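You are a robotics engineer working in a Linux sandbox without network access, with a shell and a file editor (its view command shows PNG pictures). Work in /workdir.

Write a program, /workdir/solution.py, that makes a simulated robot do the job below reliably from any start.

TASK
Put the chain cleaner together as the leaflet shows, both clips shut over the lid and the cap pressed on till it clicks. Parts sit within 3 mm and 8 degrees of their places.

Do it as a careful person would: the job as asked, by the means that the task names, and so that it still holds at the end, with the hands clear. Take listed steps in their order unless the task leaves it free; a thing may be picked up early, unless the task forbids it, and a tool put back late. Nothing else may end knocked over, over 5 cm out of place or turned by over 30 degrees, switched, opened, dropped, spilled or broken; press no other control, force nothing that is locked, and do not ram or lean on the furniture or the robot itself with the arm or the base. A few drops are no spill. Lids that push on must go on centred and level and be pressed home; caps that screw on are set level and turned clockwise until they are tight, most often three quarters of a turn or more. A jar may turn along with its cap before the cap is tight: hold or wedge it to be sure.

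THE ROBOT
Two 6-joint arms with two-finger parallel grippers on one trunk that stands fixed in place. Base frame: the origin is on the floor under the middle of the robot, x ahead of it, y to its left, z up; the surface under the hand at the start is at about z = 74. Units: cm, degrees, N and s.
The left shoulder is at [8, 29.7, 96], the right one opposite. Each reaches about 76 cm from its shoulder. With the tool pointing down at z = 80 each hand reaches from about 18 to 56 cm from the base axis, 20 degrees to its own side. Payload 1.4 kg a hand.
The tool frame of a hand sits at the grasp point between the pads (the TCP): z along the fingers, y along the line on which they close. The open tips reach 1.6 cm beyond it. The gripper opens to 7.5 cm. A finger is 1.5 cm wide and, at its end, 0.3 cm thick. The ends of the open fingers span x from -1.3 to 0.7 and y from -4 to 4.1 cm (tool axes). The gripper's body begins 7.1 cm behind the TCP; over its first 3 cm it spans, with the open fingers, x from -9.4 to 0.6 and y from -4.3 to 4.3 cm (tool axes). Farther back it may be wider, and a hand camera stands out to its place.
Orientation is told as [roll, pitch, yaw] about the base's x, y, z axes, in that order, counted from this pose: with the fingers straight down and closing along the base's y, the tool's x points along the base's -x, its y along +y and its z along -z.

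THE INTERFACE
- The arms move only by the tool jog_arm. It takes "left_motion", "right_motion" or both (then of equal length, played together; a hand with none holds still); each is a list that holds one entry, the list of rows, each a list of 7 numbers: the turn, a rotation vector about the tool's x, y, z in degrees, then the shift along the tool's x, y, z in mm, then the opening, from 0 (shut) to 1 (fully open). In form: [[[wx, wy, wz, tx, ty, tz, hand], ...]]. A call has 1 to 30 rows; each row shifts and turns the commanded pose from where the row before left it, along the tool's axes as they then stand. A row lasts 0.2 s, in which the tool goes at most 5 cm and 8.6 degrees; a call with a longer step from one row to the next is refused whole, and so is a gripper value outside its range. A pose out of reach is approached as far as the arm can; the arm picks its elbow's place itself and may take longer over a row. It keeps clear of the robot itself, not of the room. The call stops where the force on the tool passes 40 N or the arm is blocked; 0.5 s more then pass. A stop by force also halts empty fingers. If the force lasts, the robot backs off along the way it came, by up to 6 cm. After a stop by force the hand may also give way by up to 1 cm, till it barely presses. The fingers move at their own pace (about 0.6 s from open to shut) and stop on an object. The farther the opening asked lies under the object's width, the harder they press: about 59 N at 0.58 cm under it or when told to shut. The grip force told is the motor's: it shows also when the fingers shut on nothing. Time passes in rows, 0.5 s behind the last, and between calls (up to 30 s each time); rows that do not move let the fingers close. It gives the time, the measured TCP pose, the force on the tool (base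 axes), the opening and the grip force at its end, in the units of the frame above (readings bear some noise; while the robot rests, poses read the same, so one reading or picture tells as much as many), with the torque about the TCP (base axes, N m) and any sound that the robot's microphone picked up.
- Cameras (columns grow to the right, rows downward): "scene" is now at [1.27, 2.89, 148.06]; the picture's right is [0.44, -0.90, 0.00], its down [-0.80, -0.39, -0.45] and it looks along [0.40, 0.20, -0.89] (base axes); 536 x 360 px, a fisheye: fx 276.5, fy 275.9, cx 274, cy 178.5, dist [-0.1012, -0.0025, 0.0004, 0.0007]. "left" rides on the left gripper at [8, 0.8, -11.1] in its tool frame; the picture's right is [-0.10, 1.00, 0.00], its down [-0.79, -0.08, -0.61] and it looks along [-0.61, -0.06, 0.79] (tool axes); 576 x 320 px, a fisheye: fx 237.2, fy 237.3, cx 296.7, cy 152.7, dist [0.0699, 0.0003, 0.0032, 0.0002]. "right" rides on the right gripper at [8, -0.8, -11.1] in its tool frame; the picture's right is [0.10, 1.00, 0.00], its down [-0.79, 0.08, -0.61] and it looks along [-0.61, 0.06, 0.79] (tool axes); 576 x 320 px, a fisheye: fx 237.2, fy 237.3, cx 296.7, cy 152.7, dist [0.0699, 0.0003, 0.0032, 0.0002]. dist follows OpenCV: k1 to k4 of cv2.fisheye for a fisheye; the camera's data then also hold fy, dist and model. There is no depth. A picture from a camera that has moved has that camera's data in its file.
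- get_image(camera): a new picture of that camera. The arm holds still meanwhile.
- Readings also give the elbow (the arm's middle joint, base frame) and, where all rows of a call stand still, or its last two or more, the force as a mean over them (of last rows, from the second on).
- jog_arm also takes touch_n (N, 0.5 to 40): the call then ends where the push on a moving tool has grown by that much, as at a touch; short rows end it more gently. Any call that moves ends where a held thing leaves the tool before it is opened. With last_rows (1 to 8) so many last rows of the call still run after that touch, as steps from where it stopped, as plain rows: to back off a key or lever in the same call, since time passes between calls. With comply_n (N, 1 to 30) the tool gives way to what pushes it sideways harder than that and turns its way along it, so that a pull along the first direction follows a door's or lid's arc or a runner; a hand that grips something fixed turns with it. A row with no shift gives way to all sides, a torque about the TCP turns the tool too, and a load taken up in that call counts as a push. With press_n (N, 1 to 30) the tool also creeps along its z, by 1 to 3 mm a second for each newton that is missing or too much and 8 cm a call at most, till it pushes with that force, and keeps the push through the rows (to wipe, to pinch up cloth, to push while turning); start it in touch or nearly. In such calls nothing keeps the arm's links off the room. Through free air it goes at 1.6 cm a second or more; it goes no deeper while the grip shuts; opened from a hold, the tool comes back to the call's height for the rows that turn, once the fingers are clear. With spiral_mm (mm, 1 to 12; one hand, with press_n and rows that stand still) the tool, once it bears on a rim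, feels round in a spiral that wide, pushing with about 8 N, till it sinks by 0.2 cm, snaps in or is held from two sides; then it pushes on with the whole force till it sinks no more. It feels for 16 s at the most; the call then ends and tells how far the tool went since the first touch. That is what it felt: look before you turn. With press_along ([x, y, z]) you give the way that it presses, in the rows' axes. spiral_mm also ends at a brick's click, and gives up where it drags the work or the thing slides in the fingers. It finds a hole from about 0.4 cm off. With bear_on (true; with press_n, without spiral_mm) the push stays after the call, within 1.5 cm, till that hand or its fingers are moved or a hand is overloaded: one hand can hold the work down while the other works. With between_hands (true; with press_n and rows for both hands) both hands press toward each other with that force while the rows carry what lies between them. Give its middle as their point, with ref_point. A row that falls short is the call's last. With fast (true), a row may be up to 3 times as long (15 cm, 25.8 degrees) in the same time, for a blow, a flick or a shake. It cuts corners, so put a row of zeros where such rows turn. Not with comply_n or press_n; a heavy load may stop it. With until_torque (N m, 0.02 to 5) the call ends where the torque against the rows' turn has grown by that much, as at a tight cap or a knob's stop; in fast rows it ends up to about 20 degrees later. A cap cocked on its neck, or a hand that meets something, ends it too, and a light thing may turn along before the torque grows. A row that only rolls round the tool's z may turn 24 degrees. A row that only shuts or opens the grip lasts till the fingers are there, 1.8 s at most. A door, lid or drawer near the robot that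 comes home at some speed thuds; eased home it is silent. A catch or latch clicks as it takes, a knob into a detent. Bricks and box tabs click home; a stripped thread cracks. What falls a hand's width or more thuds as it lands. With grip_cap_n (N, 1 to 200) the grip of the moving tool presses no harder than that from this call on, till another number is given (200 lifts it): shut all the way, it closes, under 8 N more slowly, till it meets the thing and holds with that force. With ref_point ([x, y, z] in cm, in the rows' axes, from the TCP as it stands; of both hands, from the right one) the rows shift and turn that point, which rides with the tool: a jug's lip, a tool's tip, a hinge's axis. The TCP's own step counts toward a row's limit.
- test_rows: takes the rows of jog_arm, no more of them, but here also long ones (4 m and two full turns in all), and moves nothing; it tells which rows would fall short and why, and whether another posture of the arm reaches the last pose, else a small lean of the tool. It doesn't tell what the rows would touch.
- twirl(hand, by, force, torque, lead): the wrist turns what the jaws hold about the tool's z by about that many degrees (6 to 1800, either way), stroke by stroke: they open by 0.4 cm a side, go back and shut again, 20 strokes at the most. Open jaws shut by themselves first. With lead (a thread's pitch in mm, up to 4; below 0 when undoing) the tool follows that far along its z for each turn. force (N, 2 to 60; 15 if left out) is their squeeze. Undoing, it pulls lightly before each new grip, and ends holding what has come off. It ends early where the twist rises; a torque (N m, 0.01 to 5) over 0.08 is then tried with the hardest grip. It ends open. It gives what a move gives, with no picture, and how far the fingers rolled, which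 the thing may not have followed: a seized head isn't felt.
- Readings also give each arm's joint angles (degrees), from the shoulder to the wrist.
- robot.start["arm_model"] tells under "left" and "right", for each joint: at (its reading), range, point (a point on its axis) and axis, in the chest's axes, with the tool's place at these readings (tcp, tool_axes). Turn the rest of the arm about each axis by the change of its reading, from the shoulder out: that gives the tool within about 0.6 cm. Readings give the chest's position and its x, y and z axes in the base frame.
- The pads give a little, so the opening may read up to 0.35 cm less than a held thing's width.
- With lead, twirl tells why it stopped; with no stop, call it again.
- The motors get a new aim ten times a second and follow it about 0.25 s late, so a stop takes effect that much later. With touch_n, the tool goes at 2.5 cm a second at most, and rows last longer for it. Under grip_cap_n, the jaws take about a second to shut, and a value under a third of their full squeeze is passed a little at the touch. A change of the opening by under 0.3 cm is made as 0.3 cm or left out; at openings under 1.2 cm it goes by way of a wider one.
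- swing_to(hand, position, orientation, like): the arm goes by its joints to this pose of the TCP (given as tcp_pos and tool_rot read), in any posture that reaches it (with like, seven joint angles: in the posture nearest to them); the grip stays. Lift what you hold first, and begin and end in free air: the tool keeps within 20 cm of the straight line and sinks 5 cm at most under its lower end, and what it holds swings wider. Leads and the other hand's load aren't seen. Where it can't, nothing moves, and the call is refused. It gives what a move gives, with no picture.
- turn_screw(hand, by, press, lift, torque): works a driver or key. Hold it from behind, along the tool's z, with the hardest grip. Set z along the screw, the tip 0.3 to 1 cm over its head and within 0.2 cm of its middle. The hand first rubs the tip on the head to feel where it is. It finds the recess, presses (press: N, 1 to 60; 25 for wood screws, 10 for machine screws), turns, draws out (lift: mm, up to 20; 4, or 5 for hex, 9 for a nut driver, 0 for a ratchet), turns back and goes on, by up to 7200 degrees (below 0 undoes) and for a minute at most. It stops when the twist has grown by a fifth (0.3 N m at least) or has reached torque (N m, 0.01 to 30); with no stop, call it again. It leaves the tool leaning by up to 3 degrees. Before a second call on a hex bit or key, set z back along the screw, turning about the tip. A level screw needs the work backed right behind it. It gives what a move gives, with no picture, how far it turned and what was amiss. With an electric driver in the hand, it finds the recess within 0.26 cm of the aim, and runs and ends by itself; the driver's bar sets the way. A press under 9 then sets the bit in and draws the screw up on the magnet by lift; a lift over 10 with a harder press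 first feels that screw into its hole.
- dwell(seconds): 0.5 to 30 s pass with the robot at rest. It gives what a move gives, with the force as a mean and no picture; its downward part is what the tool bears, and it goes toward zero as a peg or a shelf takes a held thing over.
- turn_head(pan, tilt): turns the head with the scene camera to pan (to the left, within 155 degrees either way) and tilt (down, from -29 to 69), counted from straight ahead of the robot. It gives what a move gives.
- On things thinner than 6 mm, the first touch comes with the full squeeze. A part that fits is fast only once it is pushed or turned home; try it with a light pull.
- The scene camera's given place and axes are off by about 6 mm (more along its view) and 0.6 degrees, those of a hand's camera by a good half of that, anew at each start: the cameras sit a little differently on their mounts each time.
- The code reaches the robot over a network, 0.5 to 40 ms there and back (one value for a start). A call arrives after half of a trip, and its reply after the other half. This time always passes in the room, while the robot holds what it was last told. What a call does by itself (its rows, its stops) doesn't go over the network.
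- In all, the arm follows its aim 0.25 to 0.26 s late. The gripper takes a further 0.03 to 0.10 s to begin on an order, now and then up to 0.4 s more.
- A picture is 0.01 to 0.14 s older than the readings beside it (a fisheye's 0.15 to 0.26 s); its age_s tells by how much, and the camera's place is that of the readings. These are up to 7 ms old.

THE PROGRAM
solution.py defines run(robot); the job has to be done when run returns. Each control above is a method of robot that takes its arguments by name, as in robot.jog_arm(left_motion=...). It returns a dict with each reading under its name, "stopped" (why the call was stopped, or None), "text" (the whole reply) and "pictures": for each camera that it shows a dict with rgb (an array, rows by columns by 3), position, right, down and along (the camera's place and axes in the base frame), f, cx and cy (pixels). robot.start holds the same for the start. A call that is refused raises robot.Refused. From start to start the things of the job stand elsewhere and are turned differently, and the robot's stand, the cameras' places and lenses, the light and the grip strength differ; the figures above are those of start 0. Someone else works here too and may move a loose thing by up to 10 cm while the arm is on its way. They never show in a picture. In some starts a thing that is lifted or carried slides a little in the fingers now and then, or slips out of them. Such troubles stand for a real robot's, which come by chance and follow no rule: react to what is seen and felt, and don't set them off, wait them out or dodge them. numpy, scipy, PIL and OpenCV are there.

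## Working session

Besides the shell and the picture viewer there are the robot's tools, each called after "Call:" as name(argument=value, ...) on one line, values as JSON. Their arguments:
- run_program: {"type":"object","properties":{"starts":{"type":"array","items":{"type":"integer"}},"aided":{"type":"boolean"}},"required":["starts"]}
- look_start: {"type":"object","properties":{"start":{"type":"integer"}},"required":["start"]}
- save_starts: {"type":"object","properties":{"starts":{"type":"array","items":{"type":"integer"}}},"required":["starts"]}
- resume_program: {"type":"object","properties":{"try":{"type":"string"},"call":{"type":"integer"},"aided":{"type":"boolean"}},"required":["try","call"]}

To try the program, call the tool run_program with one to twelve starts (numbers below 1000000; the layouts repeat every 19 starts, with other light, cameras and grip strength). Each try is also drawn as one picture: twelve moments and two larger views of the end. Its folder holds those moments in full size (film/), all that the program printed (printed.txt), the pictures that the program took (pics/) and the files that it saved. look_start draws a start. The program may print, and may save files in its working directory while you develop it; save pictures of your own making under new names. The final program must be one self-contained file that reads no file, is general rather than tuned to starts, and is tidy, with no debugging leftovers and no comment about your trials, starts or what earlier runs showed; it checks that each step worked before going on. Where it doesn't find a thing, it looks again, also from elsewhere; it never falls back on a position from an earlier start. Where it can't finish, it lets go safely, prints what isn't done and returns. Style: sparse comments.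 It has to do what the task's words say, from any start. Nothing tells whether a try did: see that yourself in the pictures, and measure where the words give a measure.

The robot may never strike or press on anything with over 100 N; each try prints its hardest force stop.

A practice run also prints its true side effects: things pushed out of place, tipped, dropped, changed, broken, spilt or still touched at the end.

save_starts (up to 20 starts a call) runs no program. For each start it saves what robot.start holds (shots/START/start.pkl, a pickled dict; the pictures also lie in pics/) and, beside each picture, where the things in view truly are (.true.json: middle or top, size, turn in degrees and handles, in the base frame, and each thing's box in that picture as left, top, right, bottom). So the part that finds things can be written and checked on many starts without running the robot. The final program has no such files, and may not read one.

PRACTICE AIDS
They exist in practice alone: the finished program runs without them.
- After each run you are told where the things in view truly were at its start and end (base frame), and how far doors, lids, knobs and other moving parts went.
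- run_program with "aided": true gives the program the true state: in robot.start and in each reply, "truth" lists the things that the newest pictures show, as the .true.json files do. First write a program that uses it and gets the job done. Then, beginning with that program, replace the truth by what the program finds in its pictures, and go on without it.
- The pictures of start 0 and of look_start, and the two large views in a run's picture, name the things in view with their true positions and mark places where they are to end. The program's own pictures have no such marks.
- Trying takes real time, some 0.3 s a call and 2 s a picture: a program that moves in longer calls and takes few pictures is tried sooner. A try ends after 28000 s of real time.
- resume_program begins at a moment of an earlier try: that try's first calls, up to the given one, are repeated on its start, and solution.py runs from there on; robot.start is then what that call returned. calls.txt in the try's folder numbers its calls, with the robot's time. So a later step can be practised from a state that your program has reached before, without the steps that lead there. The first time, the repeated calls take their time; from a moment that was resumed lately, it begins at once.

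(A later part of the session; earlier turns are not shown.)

```bash
cd /workdir && ls && cat build.sh && wc -l src/* dev.py off.py && for s in 0 6 13 17; do echo == $s; tail -n 12 runs/013_start$s/log.txt; ls runs/013_start$s; done
```

```text
__pycache__
build.sh
core.py
crop.py
dev.py
exp.py
geo.py
lay.pkl
lib0.py
lib1.py
mont.py
off.py
pics
plotlay.py
runs
shots
solution.py
src
start0
t1.py
t2.py
t3.py
t4.py
t5.py
t6.py
t7.py
t8.py
tmp
tubm.py
#!/bin/bash
cd /workdir; cat src/[a-y]_*.py > core.py
if [ "$1" = final ]; then cp core.py solution.py; else cat core.py dev.py ${1:-exp.py} > solution.py; fi
python3 -m py_compile solution.py
   88 src/a_base.py
   74 src/b_shapes.py
   56 src/c_models.py
  114 src/d_picture.py
   74 src/e_kin.py
  267 src/g_world.py
  125 src/h_rig.py
   38 dev.py
   40 off.py
  876 total
== 0
    r.sweep(h,[u for u in up if u is not None]+[q],opening=rng.choice([7.5,7.5,5,3,1.6]),pause=3); r.look(h)
    ~~~~~~~^^^^^^^^^^^^^^^^^^^^^^^^^^^^^^^^^^^^^^^^^^^^^^^^^^^^^^^^^^^^^^^^^^^^^^^^^^^^^^^^^^^^^^
  File "solution.py", line 784, in sweep
    self.follow(hand, path[1:], **options)
    ~~~~~~~~~~~^^^^^^^^^^^^^^^^^^^^^^^^^^^
  File "solution.py", line 762, in follow
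    self.send(hand, aims, opening, pause, **options)
    ~~~~~~~~~^^^^^^^^^^^^^^^^^^^^^^^^^^^^^^^^^^^^^^^
  File "solution.py", line 732, in send
    raise Stopped(f"the {hand} arm stopped: {self.reply['stopped'] or 'out of reach'}")
<run_path>.Stopped: the right arm stopped: out of reach

calls.txt
film
film.png
log.pkl
log.txt
pics
printed.txt
solution.py
== 6
    r.sweep(h,[u for u in up if u is not None]+[q],opening=rng.choice([7.5,7.5,5,3,1.6]),pause=3); r.look(h)
    ~~~~~~~^^^^^^^^^^^^^^^^^^^^^^^^^^^^^^^^^^^^^^^^^^^^^^^^^^^^^^^^^^^^^^^^^^^^^^^^^^^^^^^^^^^^^^
  File "solution.py", line 784, in sweep
    self.follow(hand, path[1:], **options)
    ~~~~~~~~~~~^^^^^^^^^^^^^^^^^^^^^^^^^^^
  File "solution.py", line 762, in follow
    self.send(hand, aims, opening, pause, **options)
    ~~~~~~~~~^^^^^^^^^^^^^^^^^^^^^^^^^^^^^^^^^^^^^^^
  File "solution.py", line 732, in send
    raise Stopped(f"the {hand} arm stopped: {self.reply['stopped'] or 'out of reach'}")
<run_path>.Stopped: the right arm stopped: out of reach

calls.txt
film
film.png
log.pkl
log.txt
pics
printed.txt
solution.py
== 13
right lid [-0.2   0.05 -0.03  0.14 -0.    0.12] [ 0.56  1.66  0.25 -1.28  1.17  0.65]
   [173] jog_arm None right joints allow a turn about the tool's z of: [130.0, -100.0]
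   [174] jog_arm None right joints allow a turn about the tool's z of: [220.0, -20.0]
right cap [ 0.2   0.4  -0.41 -0.26 -0.14  0.14] [ 0.36  1.31  0.63 -0.97 -0.95 -0.72]
   [176] jog_arm None right joints allow a turn about the tool's z of: [30.0, -50.0]
right tub [ 0.21 -0.73  0.98 -0.68  0.03  0.23] [ 0.3  -1.28 -0.6  -0.53 -1.06  0.52]
   [178] jog_arm None right joints allow a turn about the tool's z of: [150.0, -80.0]
right tub [ 0.18 -0.41 -0.03  0.87  0.3   0.36] [ 0.24  1.97  0.14 -1.71  0.91  0.34]
   [180] jog_arm None right joints allow a turn about the tool's z of: [70.0, -170.0]
right tub [ 0.17  0.26 -0.35  0.01  0.02  0.03] [-0.46  1.45  0.46 -1.19 -1.06  0.54]
   [182] jog_arm None right joints allow a turn about the tool's z of: [90.0, -90.0]
   [183] jog_arm None right joints allow a turn about the tool's z of: [90.0, -90.0]
calls.txt
film
film.png
log.pkl
log.txt
pics
printed.txt
solution.py
== 17
    r.sweep(h,[u for u in up if u is not None]+[q],opening=rng.choice([7.5,7.5,5,3,1.6]),pause=3); r.look(h)
    ~~~~~~~^^^^^^^^^^^^^^^^^^^^^^^^^^^^^^^^^^^^^^^^^^^^^^^^^^^^^^^^^^^^^^^^^^^^^^^^^^^^^^^^^^^^^^
  File "solution.py", line 784, in sweep
    self.follow(hand, path[1:], **options)
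    ~~~~~~~~~~~^^^^^^^^^^^^^^^^^^^^^^^^^^^
  File "solution.py", line 762, in follow
    self.send(hand, aims, opening, pause, **options)
    ~~~~~~~~~^^^^^^^^^^^^^^^^^^^^^^^^^^^^^^^^^^^^^^^
  File "solution.py", line 732, in send
    raise Stopped(f"the {hand} arm stopped: {self.reply['stopped'] or 'out of reach'}")
<run_path>.Stopped: the left arm stopped: out of reach

calls.txt
film
film.png
log.pkl
log.txt
pics
printed.txt
solution.py
```

```bash
cd /workdir && cat src/a_base.py src/b_shapes.py src/c_models.py
```

```text
"""Assembles the chain cleaner.

Models of the parts are fitted to edges in the pictures. One Kalman filter holds the
places of the parts together with the errors of the arms and cameras. The left hand
does the work; the right one watches from the side and fetches what lies on its side.
Lengths are in cm, angles in degrees unless a name says otherwise.
"""
import cv2
import numpy as np
from scipy import ndimage
from scipy.spatial import ConvexHull
from scipy.spatial.transform import Rotation

TABLE = 74.0
HANDS = ("left", "right")
DOWN = np.diag([-1.0, 1.0, -1.0])


class Failed(Exception):
    """A step did not work."""


def unit(v):
    return v / (np.linalg.norm(v, axis=-1, keepdims=True) + 1e-12)


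def rot(rotvec):
    return cv2.Rodrigues(np.asarray(rotvec, float))[0]


def rotvec(R):
    return Rotation.from_matrix(R).as_rotvec()


def pose(R=None, p=(0, 0, 0)):
    T = np.eye(4)
    if R is not None:
        T[:3, :3] = R
    T[:3, 3] = p
    return T


def shift(x=0.0, y=0.0, z=0.0):
    return pose(None, (x, y, z))


def turn(x=0.0, y=0.0, z=0.0):
    return pose(rot(np.radians([x, y, z])))


def inv(T):
    return pose(T[:3, :3].T, -T[:3, :3].T @ T[:3, 3])


def apply(T, p):
    return p @ T[:3, :3].T + T[:3, 3]


def twist(v):
    return pose(rot(v[3:]), v[:3])


def adjoint(T):
    R, (x, y, z) = T[:3, :3], T[:3, 3]
    A = np.zeros((6, 6))
    A[:3, :3] = A[3:, 3:] = R
    A[:3, 3:] = np.array([[0, -z, y], [z, 0, -x], [-y, x, 0]]) @ R
    return A


def yaw_of(T):
    return np.degrees(np.arctan2(T[1, 0] - T[0, 1], T[0, 0] + T[1, 1]))


def wrap(angle, period=360.0):
    return (angle + period / 2) % period - period / 2


def sigmoid(x):
    return 1 / (1 + np.exp(-np.clip(x, -30, 30)))


def sample(image, uv):
    uv = np.asarray(uv, np.float32)
    flat = uv.reshape(-1, 2)
    flat = np.pad(flat, ((0, 256 - len(flat) % 256), (0, 0))).reshape(-1, 256, 2)
    out = cv2.remap(image, flat, None, cv2.INTER_LINEAR, borderMode=cv2.BORDER_REPLICATE)
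    return out.reshape(-1, *image.shape[2:])[:uv.size // 2].reshape(uv.shape[:-1] + image.shape[2:])


# ---------------------------------------------------------------- shapes

def box(x0, x1, y0, y1, z0, z1):
    return np.array([[x, y, z] for x in (x0, x1) for y in (y0, y1) for z in (z0, z1)], float)


def lathe(profile, at=(0, 0, 0), axis=2, n=24):
    a = (np.arange(n) + 0.5) * 2 * np.pi / n
    rings = [np.c_[1.004 * r * np.cos(a), 1.004 * r * np.sin(a), np.full(n, h)] for r, h in profile]
    return np.roll(np.concatenate(rings), axis + 1, 1) + at


def tube(inner, outer, height, at, n=20):
    a = np.arange(n + 1) * 2 * np.pi / n
    return [np.array([[r * np.cos(t), r * np.sin(t), z] for r in (inner, outer) for t in a[i:i + 2]
                      for z in (0, height)]) + at for i in range(n)]


class Solid:
    """A union of convex pieces of one colour, with points along its edges."""

    def __init__(self, colour, pieces, keep=None, step=0.17):
        self.colour, self.corners = colour, np.concatenate(pieces)
        planes, edges = [], []
        for v in pieces:
            hull = ConvexHull(v)
            eq = hull.equations
            face = (np.abs(eq[:, None] - eq[None]).max(2) < 1e-5).argmax(1)
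            planes.append(eq[np.unique(face)])
            for i, k in np.ndindex(hull.neighbors.shape):
                j = hull.neighbors[i, k]
                if i < j and face[i] != face[j]:
                    a, b = v[np.delete(hull.simplices[i], k)]
                    n = max(1, round(np.linalg.norm(b - a) / step))
                    along = a + (np.arange(n)[:, None] + 0.5) / n * (b - a)
                    edges.append(np.c_[along, np.tile(np.r_[unit(b - a), eq[i, :3], eq[j, :3]], (n, 1))])
        self.planes = np.concatenate(planes)
        self.starts = np.cumsum([0] + [len(p) for p in planes[:-1]])
        self.centre = (self.corners.min(0) + self.corners.max(0)) / 2
        self.radius = np.linalg.norm(self.corners - self.centre, axis=1).max()
        edges = np.concatenate(edges)
        p, _, n1, n2 = np.split(edges, 4, 1)
        real = np.ones(len(p), bool) if keep is None else keep(p)
        for a, b in ((n1, n2), (n2, n1)):
            real &= self.distance(p + 0.01 * unit(b - a * (a * b).sum(1, keepdims=True)) - 0.002 * a) > 0
        self.points, self.tangents, self.n1, self.n2 = np.split(edges[real], 4, 1)

    def distance(self, p):
        return np.maximum.reduceat(p @ self.planes[:, :3].T + self.planes[:, 3], self.starts, 1).min(1)

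    def hit(self, eye, rays):
        """How far along each ray the solid begins, in lengths of that ray."""
        out = np.full(len(rays), np.inf)
        near = np.linalg.norm(np.cross(unit(rays), self.centre - eye), axis=1) < self.radius
        if near.any():
            slope = rays[near] @ self.planes[:, :3].T + 1e-12
            t = -(self.planes[:, :3] @ eye + self.planes[:, 3]) / slope
            enter = np.maximum.reduceat(np.where(slope < 0, t, 0), self.starts, 1)
            leave = np.minimum.reduceat(np.where(slope > 0, t, 1e9), self.starts, 1)
            out[near] = np.where(enter < leave, enter, np.inf).min(1)
        return out

    def edges(self, eye, creases=True):
        """Edge points that face the eye: place, outward direction, and whether on an outline."""
        view = self.points - eye
        a, b = (view * self.n1).sum(1), (view * self.n2).sum(1)
        outline = a * b < 0
        k = outline | (creases & (a < 0) & ((self.n1 * self.n2).sum(1) < 0.8))
        out = unit(np.cross(view[k], self.tangents[k]))
        out *= np.where((out * (self.n1 + self.n2)[k]).sum(1) < 0, -1, 1)[:, None]
        lift = np.where(outline[k, None], out, (self.n1 + self.n2)[k])
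        return self.points[k] + 0.004 * lift, out, outline[k]


RIM = 4.8
NOTCHES = (-5.0, -1.1, 2.8)
CUP = (5.5, -3.3)
SLOT = -4.2
D = dict(nw=0.38, nd=1.05, ew=0.72, ed=1.05, dx=4.85, dt=0.15, dh=3.6, cx=5.5, cy=-3.3, cr=1.12, ci=0.87, ch=1.4,
         sx=-4.2, sw=1.25, sd=0.76, s1=2.5, si=0.95, sn=0.5, sl=0.28, w=2.2, t=0.3, h=4.8,
         br=1.6, bw=0.95, hr=0.8, hw=1.0, ar=0.45, aw=1.8, pr=0.3, pw=2.2, qr=1.58, qw=0.95,
         h0=-4.45, hr0=0.75, h1=-3.9, hr1=1.1, h2=3.2, hr2=0.9, h3=3.45, hr3=0.7, hz=1.1, kw=0.4, kz0=0.3, kz1=1.9, tw=0.8, t0=4.15, t1=4.45, tz0=0.1, tz1=2.3,
         lx=7.5, ly=2.2, lz=2.8, mx=7.8, my=2.5, mz=0.7, mg=0.7, nr=0.7, nz=3.7,
         cw=1.1, c0=-0.2, c1=2.6, ct=0.15, ck=0.7, ckt=0.3, cpy=2.7, cpz=3.4, cc=0.8,
         fx=0.6, fz=1.6, fb=-0.55, fb1=-3.8, ft0=0.27, ft1=0.55, ft2=2.1, fy=0.0, fy2=0.0, fx2=0.6, sx1=1.0, sy1=1.8, sz1=5.4, mr=0.8, mh=2.2, pr1=1.05, ph=1.3, pr2=0.95)


def make_models(d):
    g = type("o", (), d)
    w, t, h = g.w, g.t, g.h
    P = [box(-7.5, 7.5, -w, w, 0, 0.3), box(g.dx - g.dt, g.dx + g.dt, -w + .1, w - .1, 0, g.dh)]
    xs = [-7.5] + [n + s * g.nw for n in NOTCHES for s in (-1, 1)] + [7.5]
    for s in (-1, 1):
        P += [box(-7.5, 7.5, s * (w - t), s * w, 0, h - g.nd), box(s * (7.5 - t), s * 7.5, -w, w, 0, h - g.ed)]
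        P += [box(xs[i], xs[i + 1], s * (w - t), s * w, h - g.nd - .1, h) for i in (0, 2, 4, 6)]
        P += [box(s * (7.5 - t), s * 7.5, k * g.ew, k * w, h - g.ed - .1, h) for k in (-1, 1)]
        P += [box(g.sx + s * g.si, g.sx + s * g.sw, -w - g.sd, -w + .1, 0, g.s1),
              box(g.sx + s * g.sn, g.sx + s * g.sw, -w - g.sd, -w - g.sd + g.sl, 0, g.s1)]
    P += tube(g.ci, g.cr, g.ch, (g.cx, g.cy, 0))
    axle = [lathe([(r, -y), (r, y)], axis=1, n=16) for r, y in ((g.ar, g.aw), (g.pr, g.pw))]
    M = dict(tub=[Solid("blue", P)])
    M["brush"] = [Solid("black", [lathe([(g.br, -g.bw), (g.br, g.bw)], axis=1)]),
                  Solid("pale", axle + [lathe([(g.hr, -g.hw), (g.hr, g.hw)], axis=1)])]
    M["paddle"] = [Solid("yellow", axle + [lathe([(g.qr, -g.qw), (g.qr, g.qw)], axis=1)])]
    M["sponge"] = [Solid("yellow", [box(-g.sx1, g.sx1, -g.sy1, g.sy1, 0, g.sz1)])]
    M["magnet"] = [Solid("metal", [lathe([(g.mr, 0), (g.mr, g.mh)])])]
    M["cap"] = [Solid("orange", [lathe([(g.pr1, 0), (g.pr1, g.ph - 0.1), (g.pr2, g.ph)])])]
    M["handle"] = [Solid("black", [lathe([(g.hr0, g.h0), (g.hr1, g.h1), (g.hr2, g.h2), (g.hr3, g.h3)], (0, 0, g.hz), 1),
                                   box(-g.kw, g.kw, g.h3 - .2, g.t0 + .1, g.kz0, g.kz1), box(-g.tw, g.tw, g.t0, g.t1, g.tz0, g.tz1)])]
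    skirt = [box(-g.mx, g.mx, s * g.mg, s * g.my, 0, g.mz) for s in (-1, 1)]
    M["lid"] = [Solid("clear", skirt + [box(-g.lx, g.lx, -g.ly, g.ly, g.mz - .1, g.lz)]),
                Solid("blue", [lathe([(g.nr, g.lz), (g.nr, g.nz)])])]
    M["clip"] = [Solid("orange", [box(-g.cw, g.cw, -g.ct, g.ct, g.c0, g.c1), box(-g.cw, g.cw, -g.ck, g.ct, g.c1 - g.ckt, g.c1)])]

    def plate(outline):
        return np.array([[x, y, z] for x, z in outline
                         for y in (np.interp(z, (-5.5, g.fz), (g.fy2, g.fy)), np.interp(z, (-5.5, -1, g.fz), (g.ft2, g.ft1, g.ft0)))])
    fx1 = np.interp(-1, (-5.5, g.fz), (g.fx2, g.fx))
    F = [plate([(g.fx, g.fz), (g.fb, g.fz), (g.fb1, -1), (fx1, -1)]),
         plate([(fx1, -1), (g.fb1, -1), (-9.4, -5.5), (g.fx2, -5.5)]),
         plate([(-5, -2), (-9.6, -3.8), (-9.6, -5.5), (-5, -5.5)]), box(-9.6, 0.6, 0, 2.1, -7, -5.5)]
    for name, s in (("finger+", 1), ("finger-", -1)):
        M[name] = [Solid("grey", [f * (1, s, 1) for f in F], keep=lambda p: (p[:, 2] > -5.2) & (p[:, 0] > -3.7))]
    M["palm"] = [Solid(None, [box(-9.6, 0.9, -4.5, 4.5, -9, -6), lathe([(3.2, -9), (3.2, -24)], (-4.4, 0, 0), n=10)])]
    return M


MODELS = make_models(D)
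```

```bash
cd /workdir && cat src/d_picture.py src/e_kin.py
```

```text
# ---------------------------------------------------------------- pictures

class Picture:
    """A fisheye picture, with colours told relative to the table's wood."""

    def __init__(self, data, wood=None):
        self.focal = np.array([data["f"], data["fy"]], float)
        self.middle = np.array([data["cx"], data["cy"]], float)
        self.dist = np.array(data["dist"], float)
        self.lens = np.zeros(4)
        axes = np.array([data["right"], data["down"], data["along"]]).T
        self.given = pose(Rotation.from_matrix(axes).as_matrix(), data["position"])
        self.rgb = cv2.GaussianBlur(data["rgb"].astype(np.float32), (0, 0), 0.6)
        self.size = np.array(self.rgb.shape[1::-1])
        log = np.log(self.rgb + 6)
        tone = np.dstack([log[..., 0] - log[..., 1], log[..., 2] - log[..., 1], log.mean(2)])
        self.wood = self.find_wood(tone, wood)
        self.red, self.blue, self.light = np.moveaxis(tone - self.wood, 2, 0)
        self.maps = {}

    def find_wood(self, tone, known):
        uv = np.mgrid[:self.size[0]:4, :self.size[1]:4].reshape(2, -1).T
        spot = on_plane(self.given, self.ray(uv), TABLE)
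        uv = uv[(np.linalg.norm(spot[:, :2] - (43, 10), axis=1) < 22) & self.shows(uv)]
        tones = tone[uv[:, 1], uv[:, 0]]
        if known is None:
            tones = tones[tones[:, 0] - tones[:, 1] > 0.15]
        else:
            tones = tones[np.abs(tones[:, :2] - known[:2]).max(1) < 0.12]
        if len(tones) < 200:
            return np.array([0.24, -0.36, 4.5], np.float32) if known is None else known
        wood = np.median(tones, 0)
        return wood if known is None else np.r_[known[:2], wood[2]]

    def project(self, p, lens=None):
        lens = self.lens if lens is None else lens
        r = np.hypot(p[..., 0], p[..., 1]) + 1e-9
        t = np.arctan2(r, p[..., 2])
        return p[..., :2] * (t * self.stretch(t, lens) / r)[..., None] * self.focal + self.middle + lens[2:]

    def stretch(self, t, lens):
        k, u = self.dist, t * t
        return 1 + lens[0] + u * (k[0] + lens[1] + u * (k[1] + u * (k[2] + u * k[3])))

    def ray(self, uv):
        m = (np.asarray(uv, float) - self.middle - self.lens[2:]) / self.focal
        d = np.linalg.norm(m, axis=-1) + 1e-9
        t = d
        for _ in range(8):
            t = np.minimum(d / self.stretch(t, self.lens), 1.6)
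        return np.concatenate([m * (np.sin(t) / d)[..., None], np.cos(t)[..., None]], -1)

    def shows(self, uv, border=3):
        inside = ((uv >= border) & (uv < self.size - border - 1)).all(-1)
        return inside & (np.linalg.norm(uv - self.middle, axis=-1) < 255)

    def likeness(self, colour):
        if colour not in self.maps:
            self.maps[colour] = self.classify(colour).astype(np.float32)
        return self.maps[colour]

    def classify(self, colour):
        red, blue, light = self.red, self.blue, self.light
        cool = blue - red

        def over(value, limit, soft):
            return sigmoid((value - limit) / soft)

        if colour == "blue":
            return over(cool, 0.85, 0.1)
        if colour == "clear":
            return over(cool, 0.42, 0.06) * over(-cool, -1.5, 0.1) * over(light, -0.45, 0.1)
        if colour == "yellow":
            return over(-blue - 1.5 * red, 0.2, 0.04) * over(-red, -0.08, 0.03) * over(-blue, 0.03, 0.03)
        if colour == "orange":
            return over(red, 0.17, 0.03) * over(-blue, -0.1, 0.05)
        if colour == "wood":
            return over(-np.abs(red + 0.6 * blue), -0.1, 0.02) * over(-np.abs(blue), -0.2, 0.03) * over(light, -0.9, 0.1)
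        plain = over(cool, 0.22, 0.05) * over(-cool, -0.9, 0.08)
        if colour == "black":
            return over(cool, 0.12, 0.05) * over(-cool, -0.9, 0.08) * over(-light, 0.5, 0.1)
        if colour == "pale":
            return over(cool, 0.15, 0.05) * over(-cool, -0.9, 0.08) * over(light, -0.4, 0.1)
        if colour == "grey":
            return plain * over(-light, -0.3, 0.1)
        return plain

    def find_edges(self, uv, normal, reach, colour, outline):
        """The best edge within reach along each normal: its offset and a weight."""
        s = np.arange(-reach - 2, reach + 2.01, 0.5)
        path = uv[:, None] + s[None, :, None] * normal[:, None]
        rgb, like = sample(self.rgb, path), sample(self.likeness(colour), path)
        step, hue = rgb[:, 5:-3] - rgb[:, 3:-5], unit(rgb[:, 4:-4] + 5)
        before, after, s = like[:, :-8], like[:, 8:], s[4:-4]
        if colour == "metal":
            fits = np.ones_like(before)
        else:
            fits = np.where(outline[:, None], before * (1 - 0.85 * after), before * after)
            step -= 0.6 * outline[:, None, None] * hue * (step * hue).sum(2, keepdims=True)
        g = np.linalg.norm(step, axis=2)
        score = np.zeros_like(g)
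        score[:, 1:-1] = (g[:, 1:-1] >= g[:, 2:]) & (g[:, 1:-1] > g[:, :-2])
        score *= fits * g * g / (g * g + 40)
        i = np.arange(len(uv))
        j = (score * np.sqrt(g) * np.exp(-0.7 * (s / reach) ** 2)).argmax(1).clip(1, len(s) - 2)
        a, b, c = g[i, j - 1], g[i, j], g[i, j + 1]
        return s[j] + 0.25 * np.clip((a - c) / (a - 2 * b + c - 1e-6), -1, 1), score[i, j] * (score[i, j] > 0.12)


def on_plane(camera, rays, z):
    d = rays @ camera[:3, :3].T
    return camera[:3, 3] + d * ((z - camera[2, 3]) / np.minimum(d[..., 2:], -1e-3))


# ---------------------------------------------------------------- arms

JOINTS = [0, 1, 3, 4, 5, 6]


class Kinematics:
    def __init__(self, start, hand):
        model = start["arm_model"][hand]
        chest = np.array(start["chest position"])
        self.at = np.array(model["at"])[JOINTS]
        self.low, self.high = np.array(model["range"], float)[JOINTS].T
        self.points = np.array(model["point"])[JOINTS] + chest
        self.axes = unit(np.array(model["axis"])[JOINTS])
        self.tool = pose(Rotation.from_matrix(np.array(model["tool_axes"]).T).as_matrix(), model["tcp"] + chest)
        self.square = np.array([0, 0, 90, 0, 90, 0.0])
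        axes, points, tool = self.chain(self.square)
        wrist = np.array([points[4, 0], points[0, 1], points[5, 2]])
        self.foot, self.shoulder = points[0, :2], points[1, ::2] - (points[0, 0], 0)
        self.links = np.diff(np.r_[points[1:4], [wrist]][:, ::2], axis=0) @ (1, -1j)
        self.wrist, self.level = apply(inv(tool), wrist), tool[:3, :3]
        self.signs = np.sign(axes.sum(1))

    def chain(self, q):
        T, axes, points = np.eye(4), [], []
        for a, p, angle in zip(self.axes, self.points, np.radians(q - self.at)):
            axes.append(T[:3, :3] @ a)
            points.append(apply(T, p))
            R = rot(a * angle)
            T = T @ pose(R, p - R @ p)
        return np.array(axes), np.array(points), T @ self.tool

    def forward(self, q):
        return self.chain(q)[2]

    def jacobian(self, q, about=None):
        """Motion of a point (the TCP if none is given) and turn in radians, for each joint's degree."""
        axes, points, T = self.chain(q)
        about = T[:3, 3] if about is None else about
        return np.r_[np.cross(axes, about - points).T, axes.T] * np.pi / 180

    def gravity(self, q):
        axes, p, T = self.chain(q)
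        masses = ((1.3, (p[1] + p[2]) / 2), (1.0, (p[2] + p[3]) / 2), (0.45, (p[3] + p[4]) / 2),
                  (0.4, p[5]), (0.8, apply(T, np.array([-3.5, 0, -11]))))
        moment = [sum(m * (c - p[j]) for m, c in masses[max(j - 1, 0):]) for j in range(6)]
        return (np.cross(moment, (0, 0, -0.0981)) * axes).sum(1)

    def inverse(self, T, margin=0.0):
        """The elbow-up joint angles for a pose, or None."""
        wrist = apply(T, self.wrist)
        dx, dy = wrist[:2] - self.foot
        azimuth = np.arctan2(dy, dx)
        R = rot((0, 0, -azimuth)) @ T[:3, :3] @ self.level.T
        pitch, side, roll = np.arctan2(-R[2, 0], R[0, 0]), np.arcsin(R[1, 0].clip(-1, 1)), np.arctan2(-R[1, 2], R[1, 1])
        goal = (np.array([np.hypot(dx, dy), wrist[2]]) - self.shoulder) @ (1, -1j) - self.links[2] * np.exp(1j * pitch)
        (a, b), d = np.abs(self.links[:2]), abs(goal)
        if not abs(a - b) + 1 < d < (a + b) * np.cos(np.radians(4 + margin)):
            return None
        upper = a * np.exp(1j * (np.angle(goal) - np.arccos((a * a + d * d - b * b) / (2 * a * d))))
        lean, fore = np.angle(upper / self.links[0]), np.angle((goal - upper) / self.links[1])
        q = self.square + self.signs * wrap(np.degrees([azimuth, lean, fore - lean, pitch - fore, side, roll]))
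        return q if ((q > self.low + margin) & (q < self.high - margin)).all() else None

    def read(self, reply, hand):
        """Joint angles, sharpened with the finer reading of the tool's place."""
        q = np.array(reply[hand + "_joint angles"])[JOINTS]
        R = Rotation.from_euler("xyz", reply[hand + "_tool_rot"], degrees=True).as_matrix() @ DOWN
        T = self.forward(q)
        weight = np.repeat([1 / 0.006, 1 / np.radians(0.03)], 3)
        J = self.jacobian(q) * weight[:, None]
        miss = np.r_[reply[hand + "_tcp_pos"] - T[:3, 3], rotvec(R @ T[:3, :3].T)] * weight
        return q + np.linalg.solve(J.T @ J + np.eye(6) / 0.03 ** 2, J.T @ miss)
```

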